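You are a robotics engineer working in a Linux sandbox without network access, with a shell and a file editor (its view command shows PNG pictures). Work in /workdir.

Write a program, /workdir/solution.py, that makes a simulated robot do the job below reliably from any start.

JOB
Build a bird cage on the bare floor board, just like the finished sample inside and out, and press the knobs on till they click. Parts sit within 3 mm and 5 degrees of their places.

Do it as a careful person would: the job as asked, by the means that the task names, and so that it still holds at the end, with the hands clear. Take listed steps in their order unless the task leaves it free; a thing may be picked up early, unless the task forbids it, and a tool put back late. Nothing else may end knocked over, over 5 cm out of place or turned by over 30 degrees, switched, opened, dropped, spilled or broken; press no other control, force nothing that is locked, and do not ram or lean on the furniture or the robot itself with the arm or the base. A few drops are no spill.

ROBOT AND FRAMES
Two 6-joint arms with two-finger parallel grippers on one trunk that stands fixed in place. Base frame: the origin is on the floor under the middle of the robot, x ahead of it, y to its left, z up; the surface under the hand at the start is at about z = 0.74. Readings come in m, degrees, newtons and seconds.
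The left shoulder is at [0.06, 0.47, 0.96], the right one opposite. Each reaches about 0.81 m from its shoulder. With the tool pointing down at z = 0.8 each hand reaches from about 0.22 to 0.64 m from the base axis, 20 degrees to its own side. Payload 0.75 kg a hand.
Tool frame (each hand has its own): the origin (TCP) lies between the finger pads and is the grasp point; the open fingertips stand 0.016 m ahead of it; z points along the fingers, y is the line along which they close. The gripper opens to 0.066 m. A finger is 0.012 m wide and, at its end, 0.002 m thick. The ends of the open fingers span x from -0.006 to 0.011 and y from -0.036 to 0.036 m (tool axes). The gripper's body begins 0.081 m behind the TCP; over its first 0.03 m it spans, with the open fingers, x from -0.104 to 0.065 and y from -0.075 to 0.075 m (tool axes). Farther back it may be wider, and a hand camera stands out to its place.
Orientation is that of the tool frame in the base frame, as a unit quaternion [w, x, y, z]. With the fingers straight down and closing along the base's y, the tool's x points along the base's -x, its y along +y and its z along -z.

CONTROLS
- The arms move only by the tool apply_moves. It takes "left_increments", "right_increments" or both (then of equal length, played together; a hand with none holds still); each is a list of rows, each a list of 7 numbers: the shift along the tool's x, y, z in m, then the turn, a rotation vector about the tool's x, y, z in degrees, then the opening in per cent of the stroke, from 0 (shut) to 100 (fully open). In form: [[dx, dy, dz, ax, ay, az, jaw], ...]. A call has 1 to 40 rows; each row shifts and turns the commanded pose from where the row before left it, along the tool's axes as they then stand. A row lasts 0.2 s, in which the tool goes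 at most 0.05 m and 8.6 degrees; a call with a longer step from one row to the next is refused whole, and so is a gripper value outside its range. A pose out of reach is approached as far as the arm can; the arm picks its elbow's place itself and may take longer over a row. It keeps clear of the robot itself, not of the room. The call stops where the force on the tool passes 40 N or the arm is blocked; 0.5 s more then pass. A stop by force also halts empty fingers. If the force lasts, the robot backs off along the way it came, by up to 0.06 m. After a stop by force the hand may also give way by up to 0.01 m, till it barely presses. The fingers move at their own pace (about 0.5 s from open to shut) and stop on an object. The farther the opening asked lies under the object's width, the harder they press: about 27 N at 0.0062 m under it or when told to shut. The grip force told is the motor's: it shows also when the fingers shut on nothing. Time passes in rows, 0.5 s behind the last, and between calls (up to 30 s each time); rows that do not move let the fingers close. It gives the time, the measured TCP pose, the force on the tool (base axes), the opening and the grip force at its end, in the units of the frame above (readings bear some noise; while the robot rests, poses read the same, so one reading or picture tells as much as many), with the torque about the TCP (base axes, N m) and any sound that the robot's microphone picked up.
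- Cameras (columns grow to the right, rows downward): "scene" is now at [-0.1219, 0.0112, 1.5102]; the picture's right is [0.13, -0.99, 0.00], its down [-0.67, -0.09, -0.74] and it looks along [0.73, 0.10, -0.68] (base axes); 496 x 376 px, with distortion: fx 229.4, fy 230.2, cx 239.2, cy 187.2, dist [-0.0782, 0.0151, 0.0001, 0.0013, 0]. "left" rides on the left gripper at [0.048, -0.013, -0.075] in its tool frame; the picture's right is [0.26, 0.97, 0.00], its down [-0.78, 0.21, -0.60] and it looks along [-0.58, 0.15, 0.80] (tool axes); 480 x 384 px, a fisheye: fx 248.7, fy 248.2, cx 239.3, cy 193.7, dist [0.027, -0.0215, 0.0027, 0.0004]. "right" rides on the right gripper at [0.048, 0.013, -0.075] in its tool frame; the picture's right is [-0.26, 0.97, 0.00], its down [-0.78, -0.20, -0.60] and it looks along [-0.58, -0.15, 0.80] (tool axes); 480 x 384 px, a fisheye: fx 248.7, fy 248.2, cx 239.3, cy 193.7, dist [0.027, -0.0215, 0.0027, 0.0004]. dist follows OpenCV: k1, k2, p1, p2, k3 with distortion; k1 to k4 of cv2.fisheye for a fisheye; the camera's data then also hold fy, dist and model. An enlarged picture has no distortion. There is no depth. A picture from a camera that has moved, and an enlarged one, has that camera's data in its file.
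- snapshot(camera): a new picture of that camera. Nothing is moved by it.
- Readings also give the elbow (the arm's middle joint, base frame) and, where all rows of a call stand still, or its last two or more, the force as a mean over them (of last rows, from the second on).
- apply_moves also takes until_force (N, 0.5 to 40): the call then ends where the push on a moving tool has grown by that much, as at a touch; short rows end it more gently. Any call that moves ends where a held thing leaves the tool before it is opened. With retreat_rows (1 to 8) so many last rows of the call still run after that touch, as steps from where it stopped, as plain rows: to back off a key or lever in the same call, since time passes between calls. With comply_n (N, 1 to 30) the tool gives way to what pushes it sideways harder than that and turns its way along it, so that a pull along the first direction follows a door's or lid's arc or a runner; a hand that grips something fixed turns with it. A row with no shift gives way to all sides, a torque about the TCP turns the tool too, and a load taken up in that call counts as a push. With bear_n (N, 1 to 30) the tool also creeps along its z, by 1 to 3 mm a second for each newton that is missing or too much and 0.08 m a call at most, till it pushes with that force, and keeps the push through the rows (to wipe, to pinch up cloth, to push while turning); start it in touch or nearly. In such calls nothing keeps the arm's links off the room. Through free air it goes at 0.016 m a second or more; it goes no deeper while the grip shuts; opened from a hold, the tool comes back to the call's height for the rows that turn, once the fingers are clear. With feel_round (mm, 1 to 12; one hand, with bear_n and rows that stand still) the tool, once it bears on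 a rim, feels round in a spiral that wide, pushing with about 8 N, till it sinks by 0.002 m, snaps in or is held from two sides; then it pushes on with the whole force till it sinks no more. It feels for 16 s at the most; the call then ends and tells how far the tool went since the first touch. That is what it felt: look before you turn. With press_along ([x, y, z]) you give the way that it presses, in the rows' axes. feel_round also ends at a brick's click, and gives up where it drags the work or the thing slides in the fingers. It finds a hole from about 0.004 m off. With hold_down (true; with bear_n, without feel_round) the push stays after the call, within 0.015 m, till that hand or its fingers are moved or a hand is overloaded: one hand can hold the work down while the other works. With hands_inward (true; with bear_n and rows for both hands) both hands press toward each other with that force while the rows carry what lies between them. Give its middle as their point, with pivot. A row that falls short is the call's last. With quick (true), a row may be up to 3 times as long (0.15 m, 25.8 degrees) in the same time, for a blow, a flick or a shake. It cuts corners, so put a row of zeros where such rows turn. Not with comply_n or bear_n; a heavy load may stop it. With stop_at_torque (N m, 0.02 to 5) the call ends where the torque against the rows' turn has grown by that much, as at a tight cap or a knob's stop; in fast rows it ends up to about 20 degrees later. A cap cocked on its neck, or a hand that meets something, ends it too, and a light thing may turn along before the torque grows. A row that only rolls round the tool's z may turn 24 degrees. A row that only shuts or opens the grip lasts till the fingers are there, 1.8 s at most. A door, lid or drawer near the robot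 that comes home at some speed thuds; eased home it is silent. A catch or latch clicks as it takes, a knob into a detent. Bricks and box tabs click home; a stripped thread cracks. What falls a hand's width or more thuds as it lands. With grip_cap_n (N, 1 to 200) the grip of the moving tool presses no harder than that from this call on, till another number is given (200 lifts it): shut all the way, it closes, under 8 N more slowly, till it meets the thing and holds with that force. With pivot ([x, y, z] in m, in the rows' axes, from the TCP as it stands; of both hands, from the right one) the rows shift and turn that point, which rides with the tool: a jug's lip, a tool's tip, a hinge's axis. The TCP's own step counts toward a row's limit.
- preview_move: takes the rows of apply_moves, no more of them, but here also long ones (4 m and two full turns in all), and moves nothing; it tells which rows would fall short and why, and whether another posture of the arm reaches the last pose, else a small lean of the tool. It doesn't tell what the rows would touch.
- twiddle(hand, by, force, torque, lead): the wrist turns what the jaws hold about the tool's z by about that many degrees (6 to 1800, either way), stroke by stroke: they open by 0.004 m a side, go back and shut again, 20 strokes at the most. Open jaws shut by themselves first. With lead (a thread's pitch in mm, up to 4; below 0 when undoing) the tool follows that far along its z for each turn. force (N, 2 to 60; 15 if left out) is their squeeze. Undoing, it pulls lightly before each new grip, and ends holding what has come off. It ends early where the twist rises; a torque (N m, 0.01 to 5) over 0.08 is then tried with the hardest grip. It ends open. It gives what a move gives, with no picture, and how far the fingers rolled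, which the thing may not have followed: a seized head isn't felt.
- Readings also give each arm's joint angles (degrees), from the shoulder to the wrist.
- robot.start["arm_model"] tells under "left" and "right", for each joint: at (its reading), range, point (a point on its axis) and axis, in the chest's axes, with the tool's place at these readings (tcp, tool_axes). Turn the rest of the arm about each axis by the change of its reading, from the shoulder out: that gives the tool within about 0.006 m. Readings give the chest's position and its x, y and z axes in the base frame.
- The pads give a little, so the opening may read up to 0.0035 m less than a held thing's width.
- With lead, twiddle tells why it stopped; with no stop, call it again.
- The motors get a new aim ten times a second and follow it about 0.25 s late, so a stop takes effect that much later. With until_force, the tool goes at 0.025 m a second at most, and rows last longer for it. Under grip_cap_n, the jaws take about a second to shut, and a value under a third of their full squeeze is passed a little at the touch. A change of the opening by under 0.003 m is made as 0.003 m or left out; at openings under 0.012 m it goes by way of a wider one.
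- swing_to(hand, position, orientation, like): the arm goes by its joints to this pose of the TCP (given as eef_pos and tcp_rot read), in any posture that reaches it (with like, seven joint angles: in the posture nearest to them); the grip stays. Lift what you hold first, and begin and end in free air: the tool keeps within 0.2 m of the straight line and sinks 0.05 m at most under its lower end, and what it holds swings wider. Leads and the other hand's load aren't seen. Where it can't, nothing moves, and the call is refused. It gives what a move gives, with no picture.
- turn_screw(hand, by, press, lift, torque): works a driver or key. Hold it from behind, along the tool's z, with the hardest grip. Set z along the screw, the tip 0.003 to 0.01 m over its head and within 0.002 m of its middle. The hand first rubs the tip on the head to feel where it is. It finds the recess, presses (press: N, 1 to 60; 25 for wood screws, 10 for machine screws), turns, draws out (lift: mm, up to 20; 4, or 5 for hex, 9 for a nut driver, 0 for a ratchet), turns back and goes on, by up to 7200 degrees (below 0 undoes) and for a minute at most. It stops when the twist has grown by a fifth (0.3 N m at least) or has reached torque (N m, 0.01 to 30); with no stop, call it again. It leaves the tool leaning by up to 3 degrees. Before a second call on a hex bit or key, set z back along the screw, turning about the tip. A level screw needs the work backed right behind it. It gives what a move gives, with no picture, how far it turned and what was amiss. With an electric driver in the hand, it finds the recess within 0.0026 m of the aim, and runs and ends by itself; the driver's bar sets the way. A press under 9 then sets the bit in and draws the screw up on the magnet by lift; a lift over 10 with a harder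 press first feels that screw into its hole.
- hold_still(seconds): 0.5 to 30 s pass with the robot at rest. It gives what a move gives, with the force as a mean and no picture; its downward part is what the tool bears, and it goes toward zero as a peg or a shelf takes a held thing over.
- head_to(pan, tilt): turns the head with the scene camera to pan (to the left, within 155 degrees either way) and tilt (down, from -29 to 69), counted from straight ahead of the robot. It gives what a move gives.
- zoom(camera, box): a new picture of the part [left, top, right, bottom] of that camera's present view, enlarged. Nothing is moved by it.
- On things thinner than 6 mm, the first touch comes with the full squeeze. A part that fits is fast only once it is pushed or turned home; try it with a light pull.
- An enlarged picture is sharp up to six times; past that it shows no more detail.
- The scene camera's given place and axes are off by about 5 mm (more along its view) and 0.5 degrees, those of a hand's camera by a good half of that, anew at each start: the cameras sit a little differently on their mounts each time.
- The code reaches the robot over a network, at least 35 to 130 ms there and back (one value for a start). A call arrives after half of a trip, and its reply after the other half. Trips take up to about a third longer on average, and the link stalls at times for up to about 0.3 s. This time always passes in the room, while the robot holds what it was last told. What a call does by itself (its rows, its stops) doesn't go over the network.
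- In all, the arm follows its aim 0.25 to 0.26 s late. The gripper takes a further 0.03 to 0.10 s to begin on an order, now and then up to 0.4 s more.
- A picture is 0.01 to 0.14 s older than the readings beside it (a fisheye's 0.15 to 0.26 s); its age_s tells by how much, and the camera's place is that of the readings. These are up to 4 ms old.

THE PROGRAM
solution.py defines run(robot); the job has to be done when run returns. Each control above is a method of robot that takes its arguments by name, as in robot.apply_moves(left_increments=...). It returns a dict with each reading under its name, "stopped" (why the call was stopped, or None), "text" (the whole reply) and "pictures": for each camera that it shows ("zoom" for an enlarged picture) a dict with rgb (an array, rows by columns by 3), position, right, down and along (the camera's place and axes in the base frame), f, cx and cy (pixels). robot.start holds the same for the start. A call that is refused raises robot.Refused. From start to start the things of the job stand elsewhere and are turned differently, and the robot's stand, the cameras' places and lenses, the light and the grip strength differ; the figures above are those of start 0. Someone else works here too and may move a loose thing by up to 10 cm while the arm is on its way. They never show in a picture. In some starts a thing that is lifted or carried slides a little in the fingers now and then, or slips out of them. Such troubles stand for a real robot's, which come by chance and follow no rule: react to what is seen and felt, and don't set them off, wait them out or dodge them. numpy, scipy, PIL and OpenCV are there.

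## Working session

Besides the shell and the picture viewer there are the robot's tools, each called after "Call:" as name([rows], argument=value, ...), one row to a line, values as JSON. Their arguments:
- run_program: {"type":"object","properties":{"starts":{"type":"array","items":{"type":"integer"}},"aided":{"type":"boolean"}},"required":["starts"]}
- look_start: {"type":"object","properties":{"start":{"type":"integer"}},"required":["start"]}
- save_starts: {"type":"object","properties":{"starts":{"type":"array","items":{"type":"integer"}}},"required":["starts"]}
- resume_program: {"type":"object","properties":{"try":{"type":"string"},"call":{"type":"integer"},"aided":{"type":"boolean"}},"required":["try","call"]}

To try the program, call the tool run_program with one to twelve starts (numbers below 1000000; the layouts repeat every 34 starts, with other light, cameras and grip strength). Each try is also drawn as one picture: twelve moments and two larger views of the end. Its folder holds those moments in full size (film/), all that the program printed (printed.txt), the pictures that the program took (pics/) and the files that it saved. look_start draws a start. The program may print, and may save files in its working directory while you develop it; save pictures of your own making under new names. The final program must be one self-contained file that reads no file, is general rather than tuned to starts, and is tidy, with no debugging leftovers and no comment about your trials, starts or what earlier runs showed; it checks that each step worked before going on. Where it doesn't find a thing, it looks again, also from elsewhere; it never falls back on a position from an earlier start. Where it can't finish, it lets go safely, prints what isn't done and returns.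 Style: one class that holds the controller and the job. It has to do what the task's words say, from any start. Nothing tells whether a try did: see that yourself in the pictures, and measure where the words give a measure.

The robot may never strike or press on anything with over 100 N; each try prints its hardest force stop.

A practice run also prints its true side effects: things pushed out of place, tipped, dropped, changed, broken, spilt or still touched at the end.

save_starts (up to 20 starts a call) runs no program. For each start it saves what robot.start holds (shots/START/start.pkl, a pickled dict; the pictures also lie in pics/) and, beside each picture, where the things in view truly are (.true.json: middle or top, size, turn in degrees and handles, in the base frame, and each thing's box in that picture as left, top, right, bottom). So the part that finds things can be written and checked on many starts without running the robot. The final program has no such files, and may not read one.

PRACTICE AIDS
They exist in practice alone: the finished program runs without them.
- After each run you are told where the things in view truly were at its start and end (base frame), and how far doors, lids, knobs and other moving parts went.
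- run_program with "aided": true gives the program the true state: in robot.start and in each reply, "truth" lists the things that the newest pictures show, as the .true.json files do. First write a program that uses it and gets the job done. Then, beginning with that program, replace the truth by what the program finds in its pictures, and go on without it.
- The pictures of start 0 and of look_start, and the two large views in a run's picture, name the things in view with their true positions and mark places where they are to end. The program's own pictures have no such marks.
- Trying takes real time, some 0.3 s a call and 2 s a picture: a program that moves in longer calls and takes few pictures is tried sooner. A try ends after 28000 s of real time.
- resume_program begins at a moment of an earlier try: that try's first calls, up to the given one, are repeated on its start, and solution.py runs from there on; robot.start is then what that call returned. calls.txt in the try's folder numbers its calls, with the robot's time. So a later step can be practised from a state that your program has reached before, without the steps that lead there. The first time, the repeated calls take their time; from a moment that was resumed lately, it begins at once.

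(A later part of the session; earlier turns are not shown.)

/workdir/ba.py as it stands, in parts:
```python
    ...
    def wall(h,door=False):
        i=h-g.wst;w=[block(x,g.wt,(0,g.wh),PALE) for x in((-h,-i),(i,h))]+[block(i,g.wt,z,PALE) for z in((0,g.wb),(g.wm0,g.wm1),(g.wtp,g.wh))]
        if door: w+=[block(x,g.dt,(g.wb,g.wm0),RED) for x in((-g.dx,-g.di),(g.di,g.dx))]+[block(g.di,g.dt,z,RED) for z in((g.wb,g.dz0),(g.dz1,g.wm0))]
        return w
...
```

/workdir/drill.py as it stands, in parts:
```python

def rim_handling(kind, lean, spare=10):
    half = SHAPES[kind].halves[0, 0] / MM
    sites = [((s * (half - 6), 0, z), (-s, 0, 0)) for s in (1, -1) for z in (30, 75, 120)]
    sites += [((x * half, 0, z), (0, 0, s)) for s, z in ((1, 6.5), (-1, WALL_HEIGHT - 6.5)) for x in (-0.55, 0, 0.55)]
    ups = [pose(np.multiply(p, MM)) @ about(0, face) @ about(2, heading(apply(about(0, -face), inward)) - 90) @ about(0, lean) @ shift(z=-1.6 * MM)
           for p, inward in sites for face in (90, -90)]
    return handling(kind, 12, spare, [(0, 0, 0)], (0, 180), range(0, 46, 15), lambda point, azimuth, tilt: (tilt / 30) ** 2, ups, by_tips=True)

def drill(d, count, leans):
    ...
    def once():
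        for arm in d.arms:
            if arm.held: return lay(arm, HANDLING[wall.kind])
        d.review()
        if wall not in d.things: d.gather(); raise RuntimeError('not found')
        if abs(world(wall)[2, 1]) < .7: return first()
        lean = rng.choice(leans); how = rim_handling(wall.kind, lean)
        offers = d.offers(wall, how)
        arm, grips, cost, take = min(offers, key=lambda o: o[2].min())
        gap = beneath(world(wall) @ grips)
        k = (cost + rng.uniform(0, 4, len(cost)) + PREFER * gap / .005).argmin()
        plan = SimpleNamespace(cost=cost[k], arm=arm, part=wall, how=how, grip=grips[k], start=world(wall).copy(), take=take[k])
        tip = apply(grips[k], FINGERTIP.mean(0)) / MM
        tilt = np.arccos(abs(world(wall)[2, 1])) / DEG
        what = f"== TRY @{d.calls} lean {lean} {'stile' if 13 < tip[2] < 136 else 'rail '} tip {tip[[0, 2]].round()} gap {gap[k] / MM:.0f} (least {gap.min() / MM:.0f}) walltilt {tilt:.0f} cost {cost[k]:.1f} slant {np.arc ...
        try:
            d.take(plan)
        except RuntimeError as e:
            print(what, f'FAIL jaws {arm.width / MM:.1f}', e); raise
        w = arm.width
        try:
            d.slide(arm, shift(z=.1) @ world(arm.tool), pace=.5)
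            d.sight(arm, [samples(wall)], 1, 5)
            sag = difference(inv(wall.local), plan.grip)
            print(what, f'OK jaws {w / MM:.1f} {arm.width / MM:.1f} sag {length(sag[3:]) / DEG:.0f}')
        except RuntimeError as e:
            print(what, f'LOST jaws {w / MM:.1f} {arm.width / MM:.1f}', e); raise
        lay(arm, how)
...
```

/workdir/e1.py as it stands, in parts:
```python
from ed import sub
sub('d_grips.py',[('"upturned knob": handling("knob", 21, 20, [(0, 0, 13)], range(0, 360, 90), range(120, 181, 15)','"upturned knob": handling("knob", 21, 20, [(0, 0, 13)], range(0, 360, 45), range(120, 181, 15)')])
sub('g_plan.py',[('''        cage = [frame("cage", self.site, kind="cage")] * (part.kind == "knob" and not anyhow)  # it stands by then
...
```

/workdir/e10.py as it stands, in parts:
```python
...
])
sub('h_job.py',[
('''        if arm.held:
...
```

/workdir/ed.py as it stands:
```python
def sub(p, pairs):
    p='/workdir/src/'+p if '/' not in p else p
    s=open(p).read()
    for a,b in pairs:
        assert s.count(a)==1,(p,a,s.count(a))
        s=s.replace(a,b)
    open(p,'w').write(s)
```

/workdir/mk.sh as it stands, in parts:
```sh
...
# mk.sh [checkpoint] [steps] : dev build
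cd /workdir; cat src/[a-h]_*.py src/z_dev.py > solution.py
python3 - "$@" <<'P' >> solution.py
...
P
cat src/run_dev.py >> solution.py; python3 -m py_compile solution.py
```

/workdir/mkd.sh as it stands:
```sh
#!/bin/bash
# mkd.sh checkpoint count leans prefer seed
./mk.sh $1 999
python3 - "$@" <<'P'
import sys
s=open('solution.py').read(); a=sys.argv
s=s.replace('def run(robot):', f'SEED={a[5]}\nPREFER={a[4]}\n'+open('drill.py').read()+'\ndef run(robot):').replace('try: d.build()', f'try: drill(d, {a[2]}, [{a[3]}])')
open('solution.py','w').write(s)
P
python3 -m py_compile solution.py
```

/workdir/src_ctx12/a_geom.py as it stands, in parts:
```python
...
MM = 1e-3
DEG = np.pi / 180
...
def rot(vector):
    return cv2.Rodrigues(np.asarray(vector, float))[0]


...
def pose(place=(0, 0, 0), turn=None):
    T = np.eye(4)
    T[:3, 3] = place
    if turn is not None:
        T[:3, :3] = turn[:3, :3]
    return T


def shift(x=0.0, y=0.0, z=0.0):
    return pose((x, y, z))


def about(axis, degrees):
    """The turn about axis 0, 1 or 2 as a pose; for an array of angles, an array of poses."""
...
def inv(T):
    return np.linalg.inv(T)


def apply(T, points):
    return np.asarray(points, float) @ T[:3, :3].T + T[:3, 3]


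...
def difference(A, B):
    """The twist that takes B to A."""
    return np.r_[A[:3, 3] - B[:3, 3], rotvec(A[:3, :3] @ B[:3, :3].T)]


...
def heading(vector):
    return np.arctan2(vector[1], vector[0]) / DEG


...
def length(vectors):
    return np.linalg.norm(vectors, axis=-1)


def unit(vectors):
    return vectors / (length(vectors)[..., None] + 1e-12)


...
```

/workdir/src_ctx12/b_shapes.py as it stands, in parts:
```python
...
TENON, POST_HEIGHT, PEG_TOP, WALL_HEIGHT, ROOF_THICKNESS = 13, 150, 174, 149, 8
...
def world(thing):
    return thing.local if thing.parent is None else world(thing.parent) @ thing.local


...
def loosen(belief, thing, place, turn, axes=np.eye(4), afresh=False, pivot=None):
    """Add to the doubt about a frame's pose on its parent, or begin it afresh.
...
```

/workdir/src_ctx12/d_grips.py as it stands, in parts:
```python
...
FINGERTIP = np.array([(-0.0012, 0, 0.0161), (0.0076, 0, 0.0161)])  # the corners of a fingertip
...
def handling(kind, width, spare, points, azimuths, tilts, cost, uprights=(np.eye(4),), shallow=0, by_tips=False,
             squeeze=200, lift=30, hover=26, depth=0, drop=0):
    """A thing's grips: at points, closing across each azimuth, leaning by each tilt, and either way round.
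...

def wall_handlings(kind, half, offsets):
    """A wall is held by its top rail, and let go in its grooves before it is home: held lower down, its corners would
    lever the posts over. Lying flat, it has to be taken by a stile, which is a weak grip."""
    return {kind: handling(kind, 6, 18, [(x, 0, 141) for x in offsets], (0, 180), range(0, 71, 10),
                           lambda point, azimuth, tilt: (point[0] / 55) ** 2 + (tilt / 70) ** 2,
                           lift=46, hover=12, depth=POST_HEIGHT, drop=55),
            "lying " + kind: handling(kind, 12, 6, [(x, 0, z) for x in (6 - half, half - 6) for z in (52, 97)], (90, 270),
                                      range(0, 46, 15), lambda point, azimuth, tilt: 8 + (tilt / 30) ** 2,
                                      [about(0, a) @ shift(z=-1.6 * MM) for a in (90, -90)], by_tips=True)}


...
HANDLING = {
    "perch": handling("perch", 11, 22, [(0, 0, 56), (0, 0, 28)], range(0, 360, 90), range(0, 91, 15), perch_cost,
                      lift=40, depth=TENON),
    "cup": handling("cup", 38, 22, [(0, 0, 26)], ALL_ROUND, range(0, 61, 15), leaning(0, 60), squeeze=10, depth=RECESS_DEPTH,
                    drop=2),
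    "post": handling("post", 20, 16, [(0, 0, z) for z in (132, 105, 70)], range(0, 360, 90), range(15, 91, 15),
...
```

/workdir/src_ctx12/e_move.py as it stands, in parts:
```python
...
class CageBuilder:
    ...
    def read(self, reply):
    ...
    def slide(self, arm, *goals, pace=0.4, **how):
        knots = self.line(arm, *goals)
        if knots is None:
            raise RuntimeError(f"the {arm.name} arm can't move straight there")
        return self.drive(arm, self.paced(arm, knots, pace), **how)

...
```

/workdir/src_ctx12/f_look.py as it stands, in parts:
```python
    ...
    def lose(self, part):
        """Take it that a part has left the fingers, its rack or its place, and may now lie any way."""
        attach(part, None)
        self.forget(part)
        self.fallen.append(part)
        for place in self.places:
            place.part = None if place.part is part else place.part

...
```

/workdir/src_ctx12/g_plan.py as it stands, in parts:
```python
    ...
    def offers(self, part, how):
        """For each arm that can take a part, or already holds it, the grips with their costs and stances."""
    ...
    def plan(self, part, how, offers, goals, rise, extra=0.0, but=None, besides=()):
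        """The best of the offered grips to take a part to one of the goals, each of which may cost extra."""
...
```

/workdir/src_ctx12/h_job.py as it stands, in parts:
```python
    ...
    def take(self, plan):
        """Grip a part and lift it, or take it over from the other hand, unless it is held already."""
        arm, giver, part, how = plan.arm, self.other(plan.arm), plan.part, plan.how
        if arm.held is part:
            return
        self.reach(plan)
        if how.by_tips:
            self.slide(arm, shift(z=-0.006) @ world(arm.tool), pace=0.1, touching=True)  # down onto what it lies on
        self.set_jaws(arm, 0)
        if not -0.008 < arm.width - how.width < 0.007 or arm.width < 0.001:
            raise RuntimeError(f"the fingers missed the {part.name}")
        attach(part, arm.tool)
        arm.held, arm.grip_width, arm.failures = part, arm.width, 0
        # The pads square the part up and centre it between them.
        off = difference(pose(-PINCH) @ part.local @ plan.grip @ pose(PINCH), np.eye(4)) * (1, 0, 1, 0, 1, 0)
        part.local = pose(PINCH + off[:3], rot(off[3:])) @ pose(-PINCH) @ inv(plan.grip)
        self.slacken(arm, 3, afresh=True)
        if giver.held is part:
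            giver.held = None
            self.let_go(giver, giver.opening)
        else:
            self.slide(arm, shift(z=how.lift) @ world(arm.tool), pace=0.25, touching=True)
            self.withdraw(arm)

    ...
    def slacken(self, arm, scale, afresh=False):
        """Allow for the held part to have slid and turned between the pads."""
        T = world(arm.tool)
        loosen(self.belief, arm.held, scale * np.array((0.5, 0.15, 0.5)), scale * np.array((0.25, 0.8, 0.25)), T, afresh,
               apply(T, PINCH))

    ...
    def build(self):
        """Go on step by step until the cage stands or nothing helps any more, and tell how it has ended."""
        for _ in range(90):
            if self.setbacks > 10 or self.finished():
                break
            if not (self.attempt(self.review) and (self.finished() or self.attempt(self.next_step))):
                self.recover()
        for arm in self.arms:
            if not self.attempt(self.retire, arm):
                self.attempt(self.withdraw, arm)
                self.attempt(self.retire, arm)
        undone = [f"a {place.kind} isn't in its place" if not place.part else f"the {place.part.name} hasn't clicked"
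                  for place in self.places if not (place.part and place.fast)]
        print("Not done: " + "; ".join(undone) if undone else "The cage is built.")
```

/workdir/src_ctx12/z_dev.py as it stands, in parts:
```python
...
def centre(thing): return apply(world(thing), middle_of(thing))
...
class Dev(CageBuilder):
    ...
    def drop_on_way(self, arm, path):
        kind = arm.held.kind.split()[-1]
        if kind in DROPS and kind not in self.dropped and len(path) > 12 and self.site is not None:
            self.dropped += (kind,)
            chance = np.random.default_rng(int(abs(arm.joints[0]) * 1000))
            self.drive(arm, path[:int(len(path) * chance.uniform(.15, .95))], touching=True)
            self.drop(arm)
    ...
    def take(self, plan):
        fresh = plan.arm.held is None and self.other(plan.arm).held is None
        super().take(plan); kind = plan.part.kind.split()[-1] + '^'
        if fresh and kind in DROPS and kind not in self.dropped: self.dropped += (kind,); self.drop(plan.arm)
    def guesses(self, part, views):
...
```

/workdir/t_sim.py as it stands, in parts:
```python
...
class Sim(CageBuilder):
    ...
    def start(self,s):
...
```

View /workdir/m.png

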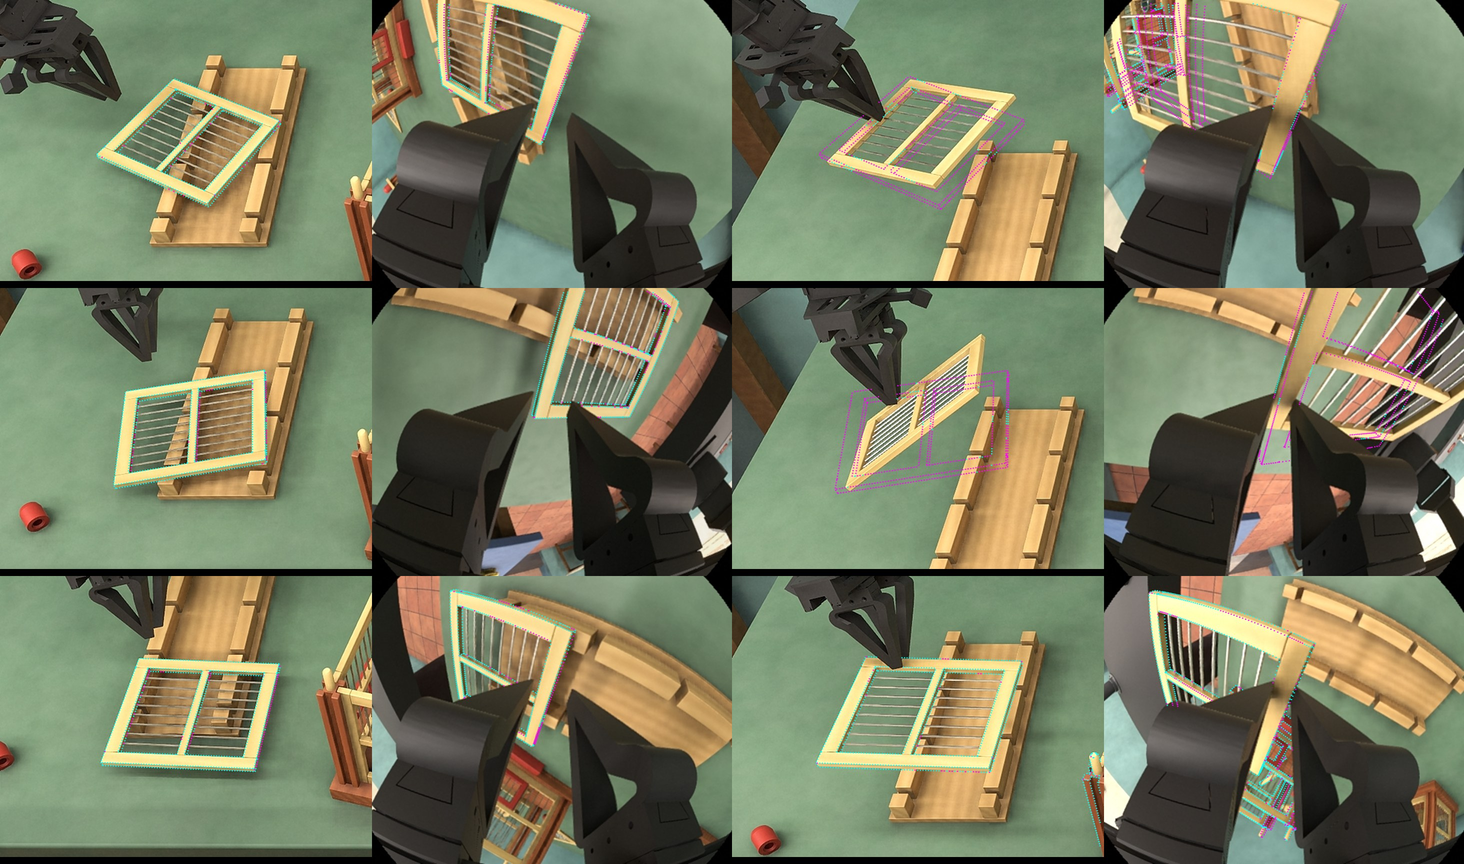

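```bash
cd /workdir && python3 - <<'E'
from ed import sub
sub('h_job.py',[("""            self.slide(arm, shift(z=-0.006) @ world(arm.tool), pace=0.1, touching=True)  # down onto what it lies on
""","""            self.slide(arm, shift(z=-PRESS[0]) @ world(arm.tool), pace=0.1, touching=True)  # down onto the wires
"""),
("""        self.slacken(arm, 3, afresh=True)
""","""        if how.by_tips:
            across = max([*part.local[:3, :3].T, *-part.local[:3, :3].T], key=lambda axis: axis[1])
            part.local = pose(FINGERTIP[0], rot(np.cross(across, (0, 1, 0)))) @ pose(-FINGERTIP[0]) @ part.local
        self.slacken(arm, 3, afresh=True)
""")])
s=open('drill.py').read()
s=s.replace("def rim_handling","PRESS=[.004]\ndef rim_handling",1).replace("shift(z=-1.6 * MM)","shift(z=-0.3 * MM)")
s=s.replace("lean = rng.choice(leans);","lean = rng.choice(leans); PRESS[0] = rng.choice((.003, .0055));").replace("lean {lean} ","lean {lean} press {PRESS[0] / MM} ")
s=s.replace("w = arm.width\n","w = arm.width; before = inv(wall.local)\n").replace("sag = difference(inv(wall.local), plan.grip)","sag = difference(inv(wall.local), before)")
open('drill.py','w').write(s)
E
./mkd.sh runs/046_start89/ck578.pkl 28 15 0.3 2
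```

```text
(no output)
```

Call:
resume_program(try="046_start89", call=578)

```text
start 89: the program ran to its end; ended at 1185 s after 238 calls; force stops 0; side effects: none; picture: runs/049_start89/film.png
truly, at the start (base frame, m): cage floor board middle [0.495, 0.043, 0.75], turned 162.0 degrees; cage post middle [0.329, -0.293, 0.84], turned -74.0 degrees; cage post middle [0.342, -0.341, 0.84], turned -74.0 degrees; cage post middle [0.356, -0.389, 0.84], turned -74.0 degrees; cage post middle [0.369, -0.438, 0.84], turned -74.0 degrees; short cage wall middle [0.378, 0.328, 0.822], turned -90.0 degrees; short cage wall middle [0.448, 0.328, 0.822], turned -90.0 degrees; cage door wall middle [0.518, 0.328, 0.822], turned -90.0 degrees; long cage wall middle [0.588, 0.327, 0.822], turned -90.0 degrees; bird perch middle [0.315, -0.245, 0.788], turned -74.0 degrees; seed cup middle [0.442, -0.145, 0.756], turned -105.0 degrees; cage roof middle [0.58, -0.386, 0.76], turned -129.0 degrees; corner knob middle [0.301, 0.005, 0.75], turned 134.0 degrees; corner knob middle [0.291, 0.104, 0.75], turned -175.0 degrees; corner knob middle [0.288, -0.045, 0.75], turned 30.0 degrees; corner knob middle [0.52, -0.136, 0.75], turned 107.0 degrees
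truly, at the end (base frame, m): cage floor board middle [0.394, 0.061, 0.75], turned 166.0 degrees; cage post middle [0.513, 0.092, 0.84], turned 78.0 degrees; cage post middle [0.303, 0.143, 0.84], turned 77.0 degrees; cage post middle [0.271, 0.012, 0.84], turned 167.0 degrees; cage post middle [0.481, -0.04, 0.84], turned 77.0 degrees; short cage wall middle [0.287, 0.078, 0.834], turned -104.0 degrees; short cage wall middle [0.542, 0.452, 0.743], turned -91.0 degrees; cage door wall middle [0.408, 0.118, 0.834], turned -14.0 degrees; long cage wall middle [0.375, -0.014, 0.834], turned -14.0 degrees; bird perch middle [0.435, 0.042, 0.788], turned 166.0 degrees; seed cup middle [0.342, 0.065, 0.762], turned -74.0 degrees; cage roof middle [0.58, -0.386, 0.76], turned -129.0 degrees; corner knob middle [0.484, -0.243, 0.75], turned -20.0 degrees; corner knob middle [0.334, 0.505, 0.75], turned -53.0 degrees; corner knob middle [0.349, -0.145, 0.75], turned -137.0 degrees; corner knob middle [0.52, -0.136, 0.75], turned 107.0 degrees
())
                             ~~~^^^^^^^^^^^^^^^^^^^^^^^^^^^^^^^^^^
ValueError: min() iterable argument is empty
min() iterable argument is empty
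   audit board 0.78 3070
   audit post rack 0.99 278
   audit wall rack 0.78 469
   audit short wall 2 of the wall rack 0.74 265
   audit roof 0.88 398
Traceback (most recent call last):
  File "solution.py", line 2555, in traced
    try: step(*a)
         ~~~~^^^^
  File "solution.py", line 2650, in once
    arm, grips, cost, take = min(offers, key=lambda o: o[2].min())
                             ~~~^^^^^^^^^^^^^^^^^^^^^^^^^^^^^^^^^^
ValueError: min() iterable argument is empty
min() iterable argument is empty
END 9 clicked 0 fails 0 cpu 68
```

```bash
cd /workdir && grep "^== TRY\|^== no\|^the\|^no \|^there\|^END" runs/049_start89/printed.txt | grep -v "^the fingers missed" | sed 's/ of the wall rack//; s/short wall 2.wallR//' | cut -c1-170
```

```text
== TRY @601 lean 15 press 5.5 rail  tip [-38.   6.] gap 5 (least 3) walltilt 0 cost 1.1 slant 21 OK jaws 13.1 13.1 sag 11
== TRY @626 lean 15 press 5.5 stile tip [-56.  26.] gap 7 (least 7) walltilt 18 cost 0.5 slant 15 OK jaws 10.9 10.9 sag 10
== TRY @652 lean 15 press 5.5 rail  tip [-38. 142.] gap 25 (least 12) walltilt 0 cost 0.0 slant 15 FAIL jaws 0.0 the fingers missed the short wall 2
== TRY @673 lean 15 press 3.0 stile tip [-56. 124.] gap 24 (least 24) walltilt 0 cost 0.1 slant 15 OK jaws 11.2 11.2 sag 13
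== TRY @700 lean 15 press 3.0 stile tip [-56.  26.] gap 5 (least 3) walltilt 1 cost 0.8 slant 15 OK jaws 11.2 11.2 sag 9
== TRY @730 lean 15 press 3.0 rail  tip [ 30. 143.] gap 10 (least 9) walltilt 20 cost 0.5 slant 21 OK jaws 13.1 13.1 sag 13
END 9 clicked 0 fails 0 cpu 68
```

```bash
cd /workdir && grep -n "TRY" -B8 runs/049_start89/printed.txt | cut -c1-200 | grep -v audit | head -50
```

```text
23-  [395@613] match scene+left ok short wall 2/wallR:0.44/582 all 0.44 strain 2.7 moved [0.52 0.05 0.16] [-3.68  0.53 -0.84] 0.1s
24-  [396@613] match scene+left ok short wall 2/wallR:0.43/572 board:0.57/32 perch 1/postR:0.00/0 all 0.56 strain 2.2 moved [ 0.13 -0.18  0.47] [-0.35 -0.39  0.02] 0.2s
25-  [397@613] match scene+left BAD short wall 2/wallR:0.37/576 all 0.37 strain 1.4 moved [0. 0. 0.] [0. 0. 0.] 0.1s
26-  [398@613] match scene+left BAD short wall 2/wallR:0.37/574 board:0.51/32 perch 1/postR:0.00/0 all 0.52 strain 2.4 moved [0. 0. 0.] [0. 0. 0.] 0.3s
27-  [399@613] match scene+left BAD short wall 2/wallR:0.33/563 all 0.32 strain 2.5 moved [0. 0. 0.] [0. 0. 0.] 0.1s
28-  [400@613] match scene+left BAD short wall 2/wallR:0.32/562 board:0.51/32 perch 1/postR:0.00/0 all 0.49 strain 3.0 moved [0. 0. 0.] [0. 0. 0.] 0.3s
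29-  [401@613] match scene+left ok short wall 2/wallR:0.89/562 all 0.88 strain 3.5 moved [1.   0.44 0.14] [-7.49 -7.6  -1.36] 0.1s
30-  [402@613] match scene+left ok short wall 2/wallR:0.89/561 board:0.58/30 perch 1/postR:0.00/0 all 0.81 strain 2.1 moved [ 0.05 -0.02 -0.01] [-0.02 -0.    0.04] 0.2s
31:== TRY @601 lean 15 press 5.5 rail  tip [-38.   6.] gap 5 (least 3) walltilt 0 cost 1.1 slant 21 OK jaws 13.1 13.1 sag 11
--
46-  [406@637] match scene+left ok short wall 2/wallR:0.88/348 all 0.86 strain 2.9 moved [ 0.74 -0.55 -0.11] [ 4.32  8.97 -0.42] 0.1s
47-  [407@637] match scene+left ok short wall 2/wallR:0.90/349 board:0.87/162 perch 1/postR:0.58/21 all 0.87 strain 1.7 moved [ 0.03  0.   -0.11] [-0.02 -0.    0.06] 0.2s
48-  [408@637] match scene+left ok short wall 2/wallR:0.89/355 all 0.87 strain 3.5 moved [ 0.74 -0.56  6.71] [ 4.32  8.87 -0.38] 0.1s
49-  [409@637] match scene+left ok short wall 2/wallR:0.90/351 board:0.88/162 perch 1/postR:0.62/21 all 0.87 strain 1.7 moved [ 0.02 -0.02 -0.05] [-0.02  0.03  0.05] 0.2s
50-  [410@637] match scene+left ok short wall 2/wallR:0.85/351 all 0.83 strain 5.2 moved [ 0.86 -0.52 13.22] [ 4.38  8.65 -0.35] 0.1s
51-  [411@637] match scene+left ok short wall 2/wallR:0.89/348 board:0.88/162 perch 1/postR:0.60/22 all 0.87 strain 1.9 moved [-0.03 -0.06  0.11] [-0.04  0.12  0.06] 0.2s
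52-  [412@637] match scene+left BAD short wall 2/wallR:0.23/380 all 0.23 strain 1.0 moved [0. 0. 0.] [0. 0. 0.] 0.1s
53-  [413@637] match scene+left BAD short wall 2/wallR:0.22/389 board:0.90/162 perch 1/postR:0.59/19 all 0.60 strain 1.9 moved [0. 0. 0.] [0. 0. 0.] 0.2s
54:== TRY @626 lean 15 press 5.5 stile tip [-56.  26.] gap 7 (least 7) walltilt 18 cost 0.5 slant 15 OK jaws 10.9 10.9 sag 10
--
63-  [g@649] short wall 2/wallR scene+left 0.49@[648 667 804] 0.48@[606 637 843] 0.46@[611 641 836] 0.5s
64-  [414@649] best_of left+scene short wall 2/wallR n=8 worth 0.00 at [509.93 288.24 796.3 ] 32 0.7s
65-  [g@652] short wall 2/wallR left+scene 0.47@[508 288 769] 0.46@[539 268 807] 0.46@[508 286 773] 0.6s
66-  [g@652] short wall 2/wallR scene+left 0.47@[508 287 770] 0.47@[510 288 767] 0.45@[510 288 772] 0.6s
67-  [415@652] best_of left+scene short wall 2/wallR n=8 worth 350.38 at [509.12 288.39 773.2 ] 33 0.8s
68-== @652 [415] fallen short wall 2/wallR [509.12 288.39 773.2 ] up [-0. -1.  0.]
69-  [416@656] match scene+left ok short wall 2/wallR:0.86/530 all 0.85 strain 0.8 moved [ 0.24  0.07 -0.18] [-0.   -0.05  0.05] 0.1s
70-   jaws @660 0 -> 0.0
71:== TRY @652 lean 15 press 5.5 rail  tip [-38. 142.] gap 25 (least 12) walltilt 0 cost 0.0 slant 15 FAIL jaws 0.0 the fingers missed the short wall 2 of the wall rack
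--
95-  [422@685] match scene+left BAD short wall 2/wallR:0.36/418 all 0.35 strain 2.4 moved [0. 0. 0.] [0. 0. 0.] 0.1s
96-  [423@685] match scene+left BAD short wall 2/wallR:0.25/376 board:0.38/23 perch 1/postR:0.63/16 all 0.55 strain 1.8 moved [0. 0. 0.] [0. 0. 0.] 0.3s
97-  [424@685] match scene+left BAD short wall 2/wallR:0.20/382 all 0.20 strain 1.5 moved [0. 0. 0.] [0. 0. 0.] 0.1s
98-  [425@685] match scene+left BAD short wall 2/wallR:0.19/384 board:0.36/25 perch 1/postR:0.63/16 all 0.52 strain 1.4 moved [0. 0. 0.] [0. 0. 0.] 0.3s
99-  [426@685] match scene+left BAD short wall 2/wallR:0.27/411 all 0.26 strain 1.6 moved [0. 0. 0.] [0. 0. 0.] 0.1s
100-  [427@685] match scene+left BAD short wall 2/wallR:0.26/411 board:0.41/24 perch 1/postR:0.63/16 all 0.54 strain 1.9 moved [0. 0. 0.] [0. 0. 0.] 0.3s
101-  [428@685] match scene+left ok short wall 2/wallR:0.81/404 all 0.79 strain 4.1 moved [ 1.15  0.73 -2.5 ] [-6.61 11.39 -1.46] 0.1s
102-  [429@685] match scene+left ok short wall 2/wallR:0.80/406 board:0.56/15 perch 1/postR:0.63/16 all 0.78 strain 1.2 moved [-0.16 -0.01  0.07] [ 0.    0.03 -0.01] 0.3s
103:== TRY @673 lean 15 press 3.0 stile tip [-56. 124.] gap 24 (least 24) walltilt 0 cost 0.1 slant 15 OK jaws 11.2 11.2 sag 13
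--
123-  [436@711] match scene+left BAD short wall 2/wallR:0.27/470 all 0.27 strain 2.8 moved [0. 0. 0.] [0. 0. 0.] 0.1s
124-  [437@711] match scene+left BAD short wall 2/wallR:0.32/518 board:0.74/148 perch 1/postR:0.69/52 all 0.59 strain 2.0 moved [0. 0. 0.] [0. 0. 0.] 0.2s
125-  [438@711] match scene+left BAD short wall 2/wallR:0.33/513 all 0.32 strain 1.2 moved [0. 0. 0.] [0. 0. 0.] 0.1s
126-  [439@711] match scene+left BAD short wall 2/wallR:0.29/511 board:0.77/145 perch 1/postR:0.70/51 all 0.60 strain 1.8 moved [0. 0. 0.] [0. 0. 0.] 0.3s
127-  [440@711] match scene+left BAD short wall 2/wallR:0.30/508 all 0.30 strain 1.7 moved [0. 0. 0.] [0. 0. 0.] 0.1s
128-  [441@711] match scene+left BAD short wall 2/wallR:0.30/505 board:0.77/144 perch 1/postR:0.69/52 all 0.61 strain 2.3 moved [0. 0. 0.] [0. 0. 0.] 0.2s
129-  [442@711] match scene+left ok short wall 2/wallR:0.89/522 all 0.88 strain 3.2 moved [ 1.02 -1.52 -8.64] [ 8.04 -4.84  0.25] 0.1s
130-  [443@711] match scene+left ok short wall 2/wallR:0.87/521 board:0.79/142 perch 1/postR:0.70/51 all 0.81 strain 1.4 moved [-0.04 -0.14  0.05] [0.04 0.02 0.02] 0.2s
131:== TRY @700 lean 15 press 3.0 stile tip [-56.  26.] gap 5 (least 3) walltilt 1 cost 0.8 slant 15 OK jaws 11.2 11.2 sag 9
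--
```

```bash
cd /workdir && python3 - <<'E'
from ed import sub
sub('h_job.py',[("""        self.slacken(arm, 3, afresh=True)
""","""        self.slacken(arm, 3, afresh=True)
        loosen(self.belief, part, 0, (6 * how.by_tips, 0, 0), world(arm.tool), pivot=world(arm.tool)[:3, 3])
""")])
s=open('drill.py').read()
s=s.replace("shift(z=-0.3 * MM)","shift(z=3 * MM)").replace("(.003, .0055)","(.0055, .0075)")
s=s.replace("sag {length(sag[3:]) / DEG:.0f}'","sag {length(sag[3:]) / DEG:.0f} signed {np.arcsin(unit(wall.local[:3, :3] @ inward)[2]) / DEG:.0f}'")
s=s.replace("        tilt = np.arccos","        inward = np.array((-np.sign(tip[0]), 0, 0)) if 13 < tip[2] < 136 else np.array((0, 0, np.sign(75 - tip[2])))\n        tilt = np.arccos")
open('drill.py','w').write(s)
E
./mkd.sh runs/046_start89/ck578.pkl 24 10,15 0.3 3
```

```text
(no output)
```

Call:
resume_program(try="046_start89", call=578)

```text
start 89: the program ran to its end; ended at 1700 s after 512 calls; force stops 0; side effects: none; picture: runs/050_start89/film.png
truly, at the start (base frame, m): cage floor board middle [0.495, 0.043, 0.75], turned 162.0 degrees; cage post middle [0.329, -0.293, 0.84], turned -74.0 degrees; cage post middle [0.342, -0.341, 0.84], turned -74.0 degrees; cage post middle [0.356, -0.389, 0.84], turned -74.0 degrees; cage post middle [0.369, -0.438, 0.84], turned -74.0 degrees; short cage wall middle [0.378, 0.328, 0.822], turned -90.0 degrees; short cage wall middle [0.448, 0.328, 0.822], turned -90.0 degrees; cage door wall middle [0.518, 0.328, 0.822], turned -90.0 degrees; long cage wall middle [0.588, 0.327, 0.822], turned -90.0 degrees; bird perch middle [0.315, -0.245, 0.788], turned -74.0 degrees; seed cup middle [0.442, -0.145, 0.756], turned -105.0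 degrees; cage roof middle [0.58, -0.386, 0.76], turned -129.0 degrees; corner knob middle [0.301, 0.005, 0.75], turned 134.0 degrees; corner knob middle [0.291, 0.104, 0.75], turned -175.0 degrees; corner knob middle [0.288, -0.045, 0.75], turned 30.0 degrees; corner knob middle [0.52, -0.136, 0.75], turned 107.0 degrees
truly, at the end (base frame, m): cage floor board middle [0.394, 0.061, 0.75], turned 166.0 degrees; cage post middle [0.513, 0.092, 0.84], turned 78.0 degrees; cage post middle [0.303, 0.143, 0.84], turned 77.0 degrees; cage post middle [0.271, 0.012, 0.84], turned 167.0 degrees; cage post middle [0.481, -0.04, 0.84], turned 77.0 degrees; short cage wall middle [0.287, 0.078, 0.834], turned -104.0 degrees; short cage wall middle [0.475, 0.458, 0.759], turned 53.0 degrees; cage door wall middle [0.408, 0.118, 0.834], turned -14.0 degrees; long cage wall middle [0.375, -0.014, 0.834], turned -14.0 degrees; bird perch middle [0.435, 0.042, 0.788], turned 166.0 degrees; seed cup middle [0.342, 0.065, 0.762], turned -74.0 degrees; cage roof middle [0.58, -0.386, 0.76], turned -129.0 degrees; corner knob middle [0.484, -0.243, 0.75], turned -20.0 degrees; corner knob middle [0.334, 0.505, 0.75], turned -53.0 degrees; corner knob middle [0.349, -0.145, 0.75], turned -137.0 degrees; corner knob middle [0.52, -0.136, 0.75], turned 107.0 degrees
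57@1085] match left ok short wall 2/wallR:0.42/235 all 0.41 strain 1.8 moved [ 1.52 -3.56  1.83] [-3.37  3.2   0.67] 0.1s
  [558@1085] match left BAD short wall 2/wallR:0.40/237 board:0.89/171 perch 1/postR:0.00/0 all 0.67 strain 1.9 moved [0. 0. 0.] [0. 0. 0.] 0.2s
  [559@1085] match left ok short wall 2/wallR:0.40/236 all 0.39 strain 1.7 moved [ 2.51 -3.38  1.38] [-1.61  1.28  0.53] 0.1s
  [560@1085] match left BAD short wall 2/wallR:0.39/241 board:0.89/171 perch 1/postR:0.00/0 all 0.66 strain 2.0 moved [0. 0. 0.] [0. 0. 0.] 0.2s
== TRY @1075 lean 10 press 5.5 rail  tip [39.  6.] gap 7 (least 6) walltilt 0 cost 0.9 slant 10 OK jaws 13.1 13.1 sag 9 signed 9
END 9 clicked 0 fails 0 cpu 123
```

```bash
cd /workdir && grep "^== TRY\|^== no\|^the\|^no \|^there\|^END" runs/050_start89/printed.txt | grep -v "^the fingers missed" | sed 's/ of the wall rack//; s/short wall 2.wallR//' | cut -c1-170
```

```text
== TRY @605 lean 15 press 7.5 rail  tip [-30. 143.] gap 21 (least 10) walltilt 20 cost 0.2 slant 15 FAIL jaws 0.0 the short wall 2 has slipped out of the fingers
the short wall 2 has slipped out of the fingers
== TRY @631 lean 15 press 5.5 rail  tip [39.  6.] gap 13 (least 6) walltilt 19 cost 0.4 slant 15 OK jaws 13.1 13.1 sag 11 signed 11
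== TRY @654 lean 15 press 7.5 rail  tip [-30. 143.] gap 7 (least 6) walltilt 12 cost 0.8 slant 15 OK jaws 13.1 13.1 sag 11 signed 11
== TRY @681 lean 10 press 7.5 rail  tip [-30. 143.] gap 7 (least 6) walltilt 0 cost 0.0 slant 10 OK jaws 13.1 13.1 sag 10 signed 10
== TRY @704 lean 10 press 7.5 rail  tip [ 30. 143.] gap 18 (least 6) walltilt 20 cost 0.4 slant 18 OK jaws 12.8 12.8 sag 14 signed 8
== TRY @734 lean 15 press 7.5 rail  tip [  4. 144.] gap 7 (least 6) walltilt 0 cost 0.5 slant 21 OK jaws 12.8 12.8 sag 8 signed 8
== TRY @761 lean 10 press 7.5 stile tip [-57.  79.] gap 7 (least 7) walltilt 3 cost 0.3 slant 10 FAIL jaws 0.0 the fingers missed the short wall 2
== TRY @781 lean 15 press 7.5 rail  tip [ 30. 143.] gap 12 (least 7) walltilt 5 cost 0.0 slant 15 OK jaws 13.4 13.4 sag 16 signed 16
== TRY @804 lean 10 press 5.5 stile tip [-57. 124.] gap 21 (least 5) walltilt 0 cost 0.3 slant 18 OK jaws 10.6 10.6 sag 2 signed 0
== TRY @830 lean 10 press 7.5 rail  tip [4. 6.] gap 7 (least 5) walltilt 0 cost 0.1 slant 10 OK jaws 12.8 12.8 sag 8 signed 8
== TRY @856 lean 15 press 5.5 stile tip [-57. 116.] gap 16 (least 7) walltilt 21 cost 0.4 slant 15 OK jaws 11.2 11.2 sag 17 signed 12
== TRY @881 lean 10 press 7.5 stile tip [-57.  79.] gap 12 (least 6) walltilt 0 cost 0.5 slant 18 FAIL jaws 0.0 the fingers missed the short wall 2
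== TRY @894 lean 15 press 5.5 stile tip [-57.  79.] gap 13 (least 6) walltilt 0 cost 0.4 slant 21 FAIL jaws 22.1 the short wall 2 isn't where it was
the short wall 2 isn't where it was
== TRY @909 lean 15 press 7.5 stile tip [57. 71.] gap 8 (least 7) walltilt 0 cost 1.0 slant 21 FAIL jaws 0.0 the fingers missed the short wall 2
== TRY @922 lean 10 press 5.5 stile tip [57. 79.] gap 12 (least 6) walltilt 0 cost 0.5 slant 18 FAIL jaws 0.0 the fingers missed the short wall 2
== TRY @935 lean 10 press 7.5 stile tip [57. 79.] gap 12 (least 6) walltilt 0 cost 0.4 slant 18 FAIL jaws 0.0 the fingers missed the short wall 2
== TRY @948 lean 15 press 7.5 stile tip [57. 79.] gap 13 (least 6) walltilt 0 cost 0.4 slant 21 FAIL jaws 0.0 the fingers missed the short wall 2
== TRY @968 lean 10 press 5.5 stile tip [57. 34.] gap 17 (least 7) walltilt 21 cost 0.1 slant 10 OK jaws 10.9 10.9 sag 8 signed 8
== TRY @993 lean 15 press 5.5 rail  tip [ -4. 143.] gap 12 (least 5) walltilt 14 cost 0.0 slant 15 OK jaws 13.1 13.1 sag 10 signed 11
== TRY @1019 lean 15 press 5.5 stile tip [57. 71.] gap 10 (least 9) walltilt 16 cost 0.3 slant 21 FAIL jaws 0.0 the fingers missed the short wall 2
== TRY @1032 lean 15 press 7.5 stile tip [57. 71.] gap 8 (least 8) walltilt 16 cost 0.6 slant 15 FAIL jaws 22.1 the short wall 2 isn't where it was
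the short wall 2 isn't where it was
== TRY @1047 lean 10 press 5.5 stile tip [ 57. 124.] gap 8 (least 6) walltilt 17 cost 0.5 slant 18 OK jaws 10.9 10.9 sag 10 signed 10
== TRY @1075 lean 10 press 5.5 rail  tip [39.  6.] gap 7 (least 6) walltilt 0 cost 0.9 slant 10 OK jaws 13.1 13.1 sag 9 signed 9
END 9 clicked 0 fails 0 cpu 123
```

```bash
cd /workdir && cp src_ctx12/h_job.py src/h_job.py && python3 - <<'E'
from ed import sub
sub('h_job.py',[("""            self.slide(arm, shift(z=-0.006) @ world(arm.tool), pace=0.1, touching=True)  # down onto what it lies on
""","""            self.slide(arm, shift(z=-0.006) @ world(arm.tool), pace=0.1, touching=True)  # down onto the wires
"""),
("""        self.slacken(arm, 3, afresh=True)
""","""        self.slacken(arm, 3, afresh=True)
        if how.by_tips:
            loosen(self.belief, part, 0, (6, 0, 0), world(arm.tool), pivot=apply(world(arm.tool), FINGERTIP[0]))
"""),
("for _ in range(90):\n            if self.setbacks > 10","for _ in range(120):\n            if self.setbacks > 16")])
sub('d_grips.py',[('''def wall_handlings(kind, half, offsets):
    """A wall is held by its top rail, and let go in its grooves before it is home: held lower down, its corners would
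    lever the posts over. Lying flat, it has to be taken by a stile, which is a weak grip."""
''','''def rim_of(half):
    """Poses on both faces of a wall's stiles and rails, with x along the wood and y inward.

    They lean so that the outer finger comes lower: it then still catches the wood if the wall tips under the inner one.
    """
    spots = [((side * (half - 6), 0, z), (-side, 0, 0)) for side in (1, -1) for z in (30, 55, 94, 119)]
    spots += [((x * half, 0, z), (0, 0, side)) for side, z in ((1, 6.5), (-1, WALL_HEIGHT - 6.5)) for x in (-0.42, 0.42)]
    return [pose(np.multiply(spot, MM), face) @ about(2, heading(inward @ face[:3, :3]) - 90) @ about(0, 11) @ shift(z=3 * MM)
            for spot, inward in spots for face in about(0, (90, -90))]


def wall_handlings(kind, half, offsets):
    """A wall is held by its top rail, and let go in its grooves before it is home: held lower down, its corners would
    lever the posts over. Lying flat, it has to be pinched by its rim, which is a weak grip."""
'''),
('''handling(kind, 12, 6, [(x, 0, z) for x in (6 - half, half - 6) for z in (52, 97)], (90, 270),
                                      range(0, 46, 15), lambda point, azimuth, tilt: 8 + (tilt / 30) ** 2,
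                                      [about(0, a) @ shift(z=-1.6 * MM) for a in (90, -90)], by_tips=True)}''',
'''handling(kind, 12, 10, [(0, 0, 0)], (0, 180), range(0, 46, 15),
                                      lambda point, azimuth, tilt: 8 + (tilt / 30) ** 2, rim_of(half), by_tips=True)}''')])
s=open('drill.py').read()
s=s.replace("how = rim_handling(wall.kind, lean)","how = HANDLING['lying ' + wall.kind]").replace("(.0055, .0075)","(.006,)")
s=s.replace("        offers = d.offers(wall, how)\n","        offers = d.offers(wall, how)\n        if not offers: print('== no offers', centre(wall)); d.lose(wall); return\n")
open('drill.py','w').write(s)
E
./mkd.sh runs/046_start93/ck617.pkl 18 11 0 4
```

```text
(no output)
```

Call:
resume_program(try="046_start93", call=617)

```text
start 93: the program ran to its end; ended at 1622 s after 408 calls; force stops 0; side effects: none; picture: runs/051_start93/film.png
truly, at the start (base frame, m): cage floor board middle [0.63, 0.111, 0.75], turned -94.0 degrees; cage post middle [0.47, -0.112, 0.84], turned -90.0 degrees; cage post middle [0.469, -0.162, 0.84], turned -90.0 degrees; cage post middle [0.469, -0.212, 0.84], turned -90.0 degrees; cage post middle [0.469, -0.262, 0.84], turned -90.0 degrees; short cage wall middle [0.485, 0.366, 0.822], turned -63.0 degrees; short cage wall middle [0.548, 0.398, 0.822], turned -63.0 degrees; cage door wall middle [0.61, 0.43, 0.822], turned -63.0 degrees; long cage wall middle [0.672, 0.462, 0.822], turned -63.0 degrees; bird perch middle [0.47, -0.062, 0.788], turned -90.0 degrees; seed cup middle [0.418, 0.042, 0.756], turned 80.0 degrees; cage roof middle [0.685, -0.259, 0.76], turned 95.0 degrees; corner knob middle [0.46, 0.181, 0.75], turned -170.0 degrees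; corner knob middle [0.478, 0.127, 0.75], turned 159.0 degrees; corner knob middle [0.366, 0.298, 0.75], turned -26.0 degrees; corner knob middle [0.385, -0.165, 0.75], turned 24.0 degrees
truly, at the end (base frame, m): cage floor board middle [0.406, 0.131, 0.75], turned -89.0 degrees; cage post middle [0.481, 0.24, 0.84], turned 0.0 degrees; cage post middle [0.348, 0.022, 0.84], turned 1.0 degrees; cage post middle [0.484, 0.024, 0.84], turned -89.0 degrees; cage post middle [0.345, 0.238, 0.84], turned -88.0 degrees; short cage wall middle [0.416, 0.023, 0.834], turned -179.0 degrees; short cage wall middle [0.413, 0.239, 0.834], turned 1.0 degrees; cage door wall middle [0.346, 0.13, 0.834], turned -89.0 degrees; long cage wall middle [0.587, 0.498, 0.771], turned -68.0 degrees; bird perch middle [0.414, 0.176, 0.788], turned -89.0 degrees; seed cup middle [0.416, 0.079, 0.762], turned 63.0 degrees; cage roof middle [0.685, -0.259, 0.76], turned 95.0 degrees; corner knob middle [0.403, 0.441, 0.75], turned -157.0 degrees; corner knob middle [0.391, 0.362, 0.75], turned -64.0 degrees; corner knob middle [0.491, 0.547, 0.75], turned -71.0 degrees; corner knob middle [0.385, -0.165, 0.75], turned 24.0 degrees
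1 all 0.85 strain 4.0 moved [-0.53  2.16 18.78] [-5.38 -3.02  0.12] 0.1s
  [441@1020] match scene+left ok long wall 4/wallR:0.86/703 board:0.69/10 perch 1/postR:0.00/0 all 0.86 strain 0.5 moved [-0.02  0.01  0.01] [0.05 0.05 0.04] 0.1s
  [442@1020] match scene+left ok long wall 4/wallR:0.45/793 all 0.44 strain 4.3 moved [ 2.02  4.29 23.76] [ -1.55 -10.26  -0.31] 0.1s
  [443@1020] match scene+left ok long wall 4/wallR:0.47/743 board:0.69/10 perch 1/postR:0.00/0 all 0.59 strain 1.2 moved [-0.18  0.14  0.14] [-0.02  0.6   0.29] 0.1s
== TRY @1009 lean 11 press 6.0 stile tip [-97.  26.] gap 36 (least 6) walltilt 0 cost 8.3 slant 19 OK jaws 10.8 10.8 sag 6 signed 5
END 9 clicked 0 fails 0 cpu 92
```

```bash
cd /workdir && grep "^== TRY\|^== no\|^the\|^no \|^there\|^END" runs/051_start93/printed.txt | grep -v "^the fingers missed" | sed 's/ of the wall rack//; s/short wall 2.wallR//' | cut -c1-170
```

```text
== TRY @641 lean 11 press 6.0 stile tip [-97.  90.] gap 24 (least 10) walltilt 10 cost 8.1 slant 11 OK jaws 11.1 11.1 sag 4 signed 8
== TRY @664 lean 11 press 6.0 stile tip [-97. 115.] gap 36 (least 7) walltilt 0 cost 8.0 slant 11 OK jaws 11.1 11.1 sag 4 signed 7
== TRY @687 lean 11 press 6.0 stile tip [97. 26.] gap 27 (least 6) walltilt 9 cost 8.3 slant 19 OK jaws 11.1 11.1 sag 3 signed 9
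== TRY @713 lean 11 press 6.0 stile tip [97. 59.] gap 29 (least 6) walltilt 12 cost 8.5 slant 19 OK jaws 11.1 11.1 sag 7 signed 8
== TRY @737 lean 11 press 6.0 stile tip [-97.  59.] gap 36 (least 6) walltilt 0 cost 8.1 slant 11 OK jaws 11.1 11.1 sag 3 signed 9
== TRY @760 lean 11 press 6.0 stile tip [97. 98.] gap 25 (least 9) walltilt 13 cost 8.3 slant 19 OK jaws 10.9 10.9 sag 7 signed 4
== TRY @784 lean 11 press 6.0 rail  tip [-39. 143.] gap 21 (least 5) walltilt 11 cost 8.3 slant 19 FAIL jaws 0.0 the fingers missed the long wall 4
== TRY @797 lean 11 press 6.0 rail  tip [47.  6.] gap 20 (least 5) walltilt 11 cost 8.1 slant 11 OK jaws 13.0 13.0 sag 8 signed 3
== TRY @820 lean 11 press 6.0 rail  tip [-38.   6.] gap 36 (least 5) walltilt 0 cost 8.7 slant 11 OK jaws 12.9 12.9 sag 6 signed 6
== TRY @843 lean 11 press 6.0 rail  tip [-47.   6.] gap 30 (least 9) walltilt 1 cost 8.3 slant 19 OK jaws 13.0 13.0 sag 2 signed 10
== TRY @866 lean 11 press 6.0 stile tip [ 97. 123.] gap 25 (least 6) walltilt 0 cost 8.0 slant 11 OK jaws 11.3 11.2 sag 0 signed 11
== TRY @890 lean 11 press 6.0 stile tip [-97.  51.] gap 25 (least 6) walltilt 10 cost 8.3 slant 19 OK jaws 10.9 10.9 sag 5 signed 7
== TRY @913 lean 11 press 6.0 rail  tip [ 38. 143.] gap 40 (least 5) walltilt 20 cost 8.3 slant 11 OK jaws 13.0 13.0 sag 7 signed 4
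== TRY @938 lean 11 press 6.0 rail  tip [ 47. 143.] gap 36 (least 11) walltilt 12 cost 8.2 slant 11 OK jaws 13.0 13.0 sag 4 signed 8
== TRY @963 lean 11 press 6.0 rail  tip [ 47. 143.] gap 40 (least 14) walltilt 21 cost 8.0 slant 11 OK jaws 13.0 13.0 sag 4 signed 7
== TRY @986 lean 11 press 6.0 stile tip [97. 26.] gap 19 (least 5) walltilt 0 cost 8.0 slant 11 OK jaws 11.1 11.1 sag 4 signed 9
== TRY @1009 lean 11 press 6.0 stile tip [-97.  26.] gap 36 (least 6) walltilt 0 cost 8.3 slant 19 OK jaws 10.8 10.8 sag 6 signed 5
END 9 clicked 0 fails 0 cpu 92
```

```bash
cd /workdir && python3 - <<'E'
from ed import sub
sub('z_dev.py',[("""        if kind in DROPS and kind not in self.dropped and len(path) > 12""","""        if 'wall' in kind and 'wall' not in DROPS: kind = arm.held.name.split(' of ')[0][-1]
        if kind in DROPS and kind not in self.dropped and len(path) > 12"""),
("""        if fresh and kind in DROPS""","""        if 'wall' in kind and 'wall^' not in DROPS: kind = plan.part.name.split(' of ')[0][-1] + '^'
        if fresh and kind in DROPS"""),
("chance.uniform(.15, .95)","chance.uniform(.1, .75)")])
sub('run_dev.py',[("""    if CK:""","""    if DROPS[0] == 'walls':
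        r = np.random.default_rng(int(np.sum(robot.start['pictures']['scene']['rgb'])))
        DROPS[:] = [str(k) + r.choice(('', '', '^')) for k in r.choice((1, 2, 3, 4), 2, replace=False)]; print('DROPS', DROPS)
    if CK:""")])
E
./mk.sh - 999 walls
```

```text
(no output)
```

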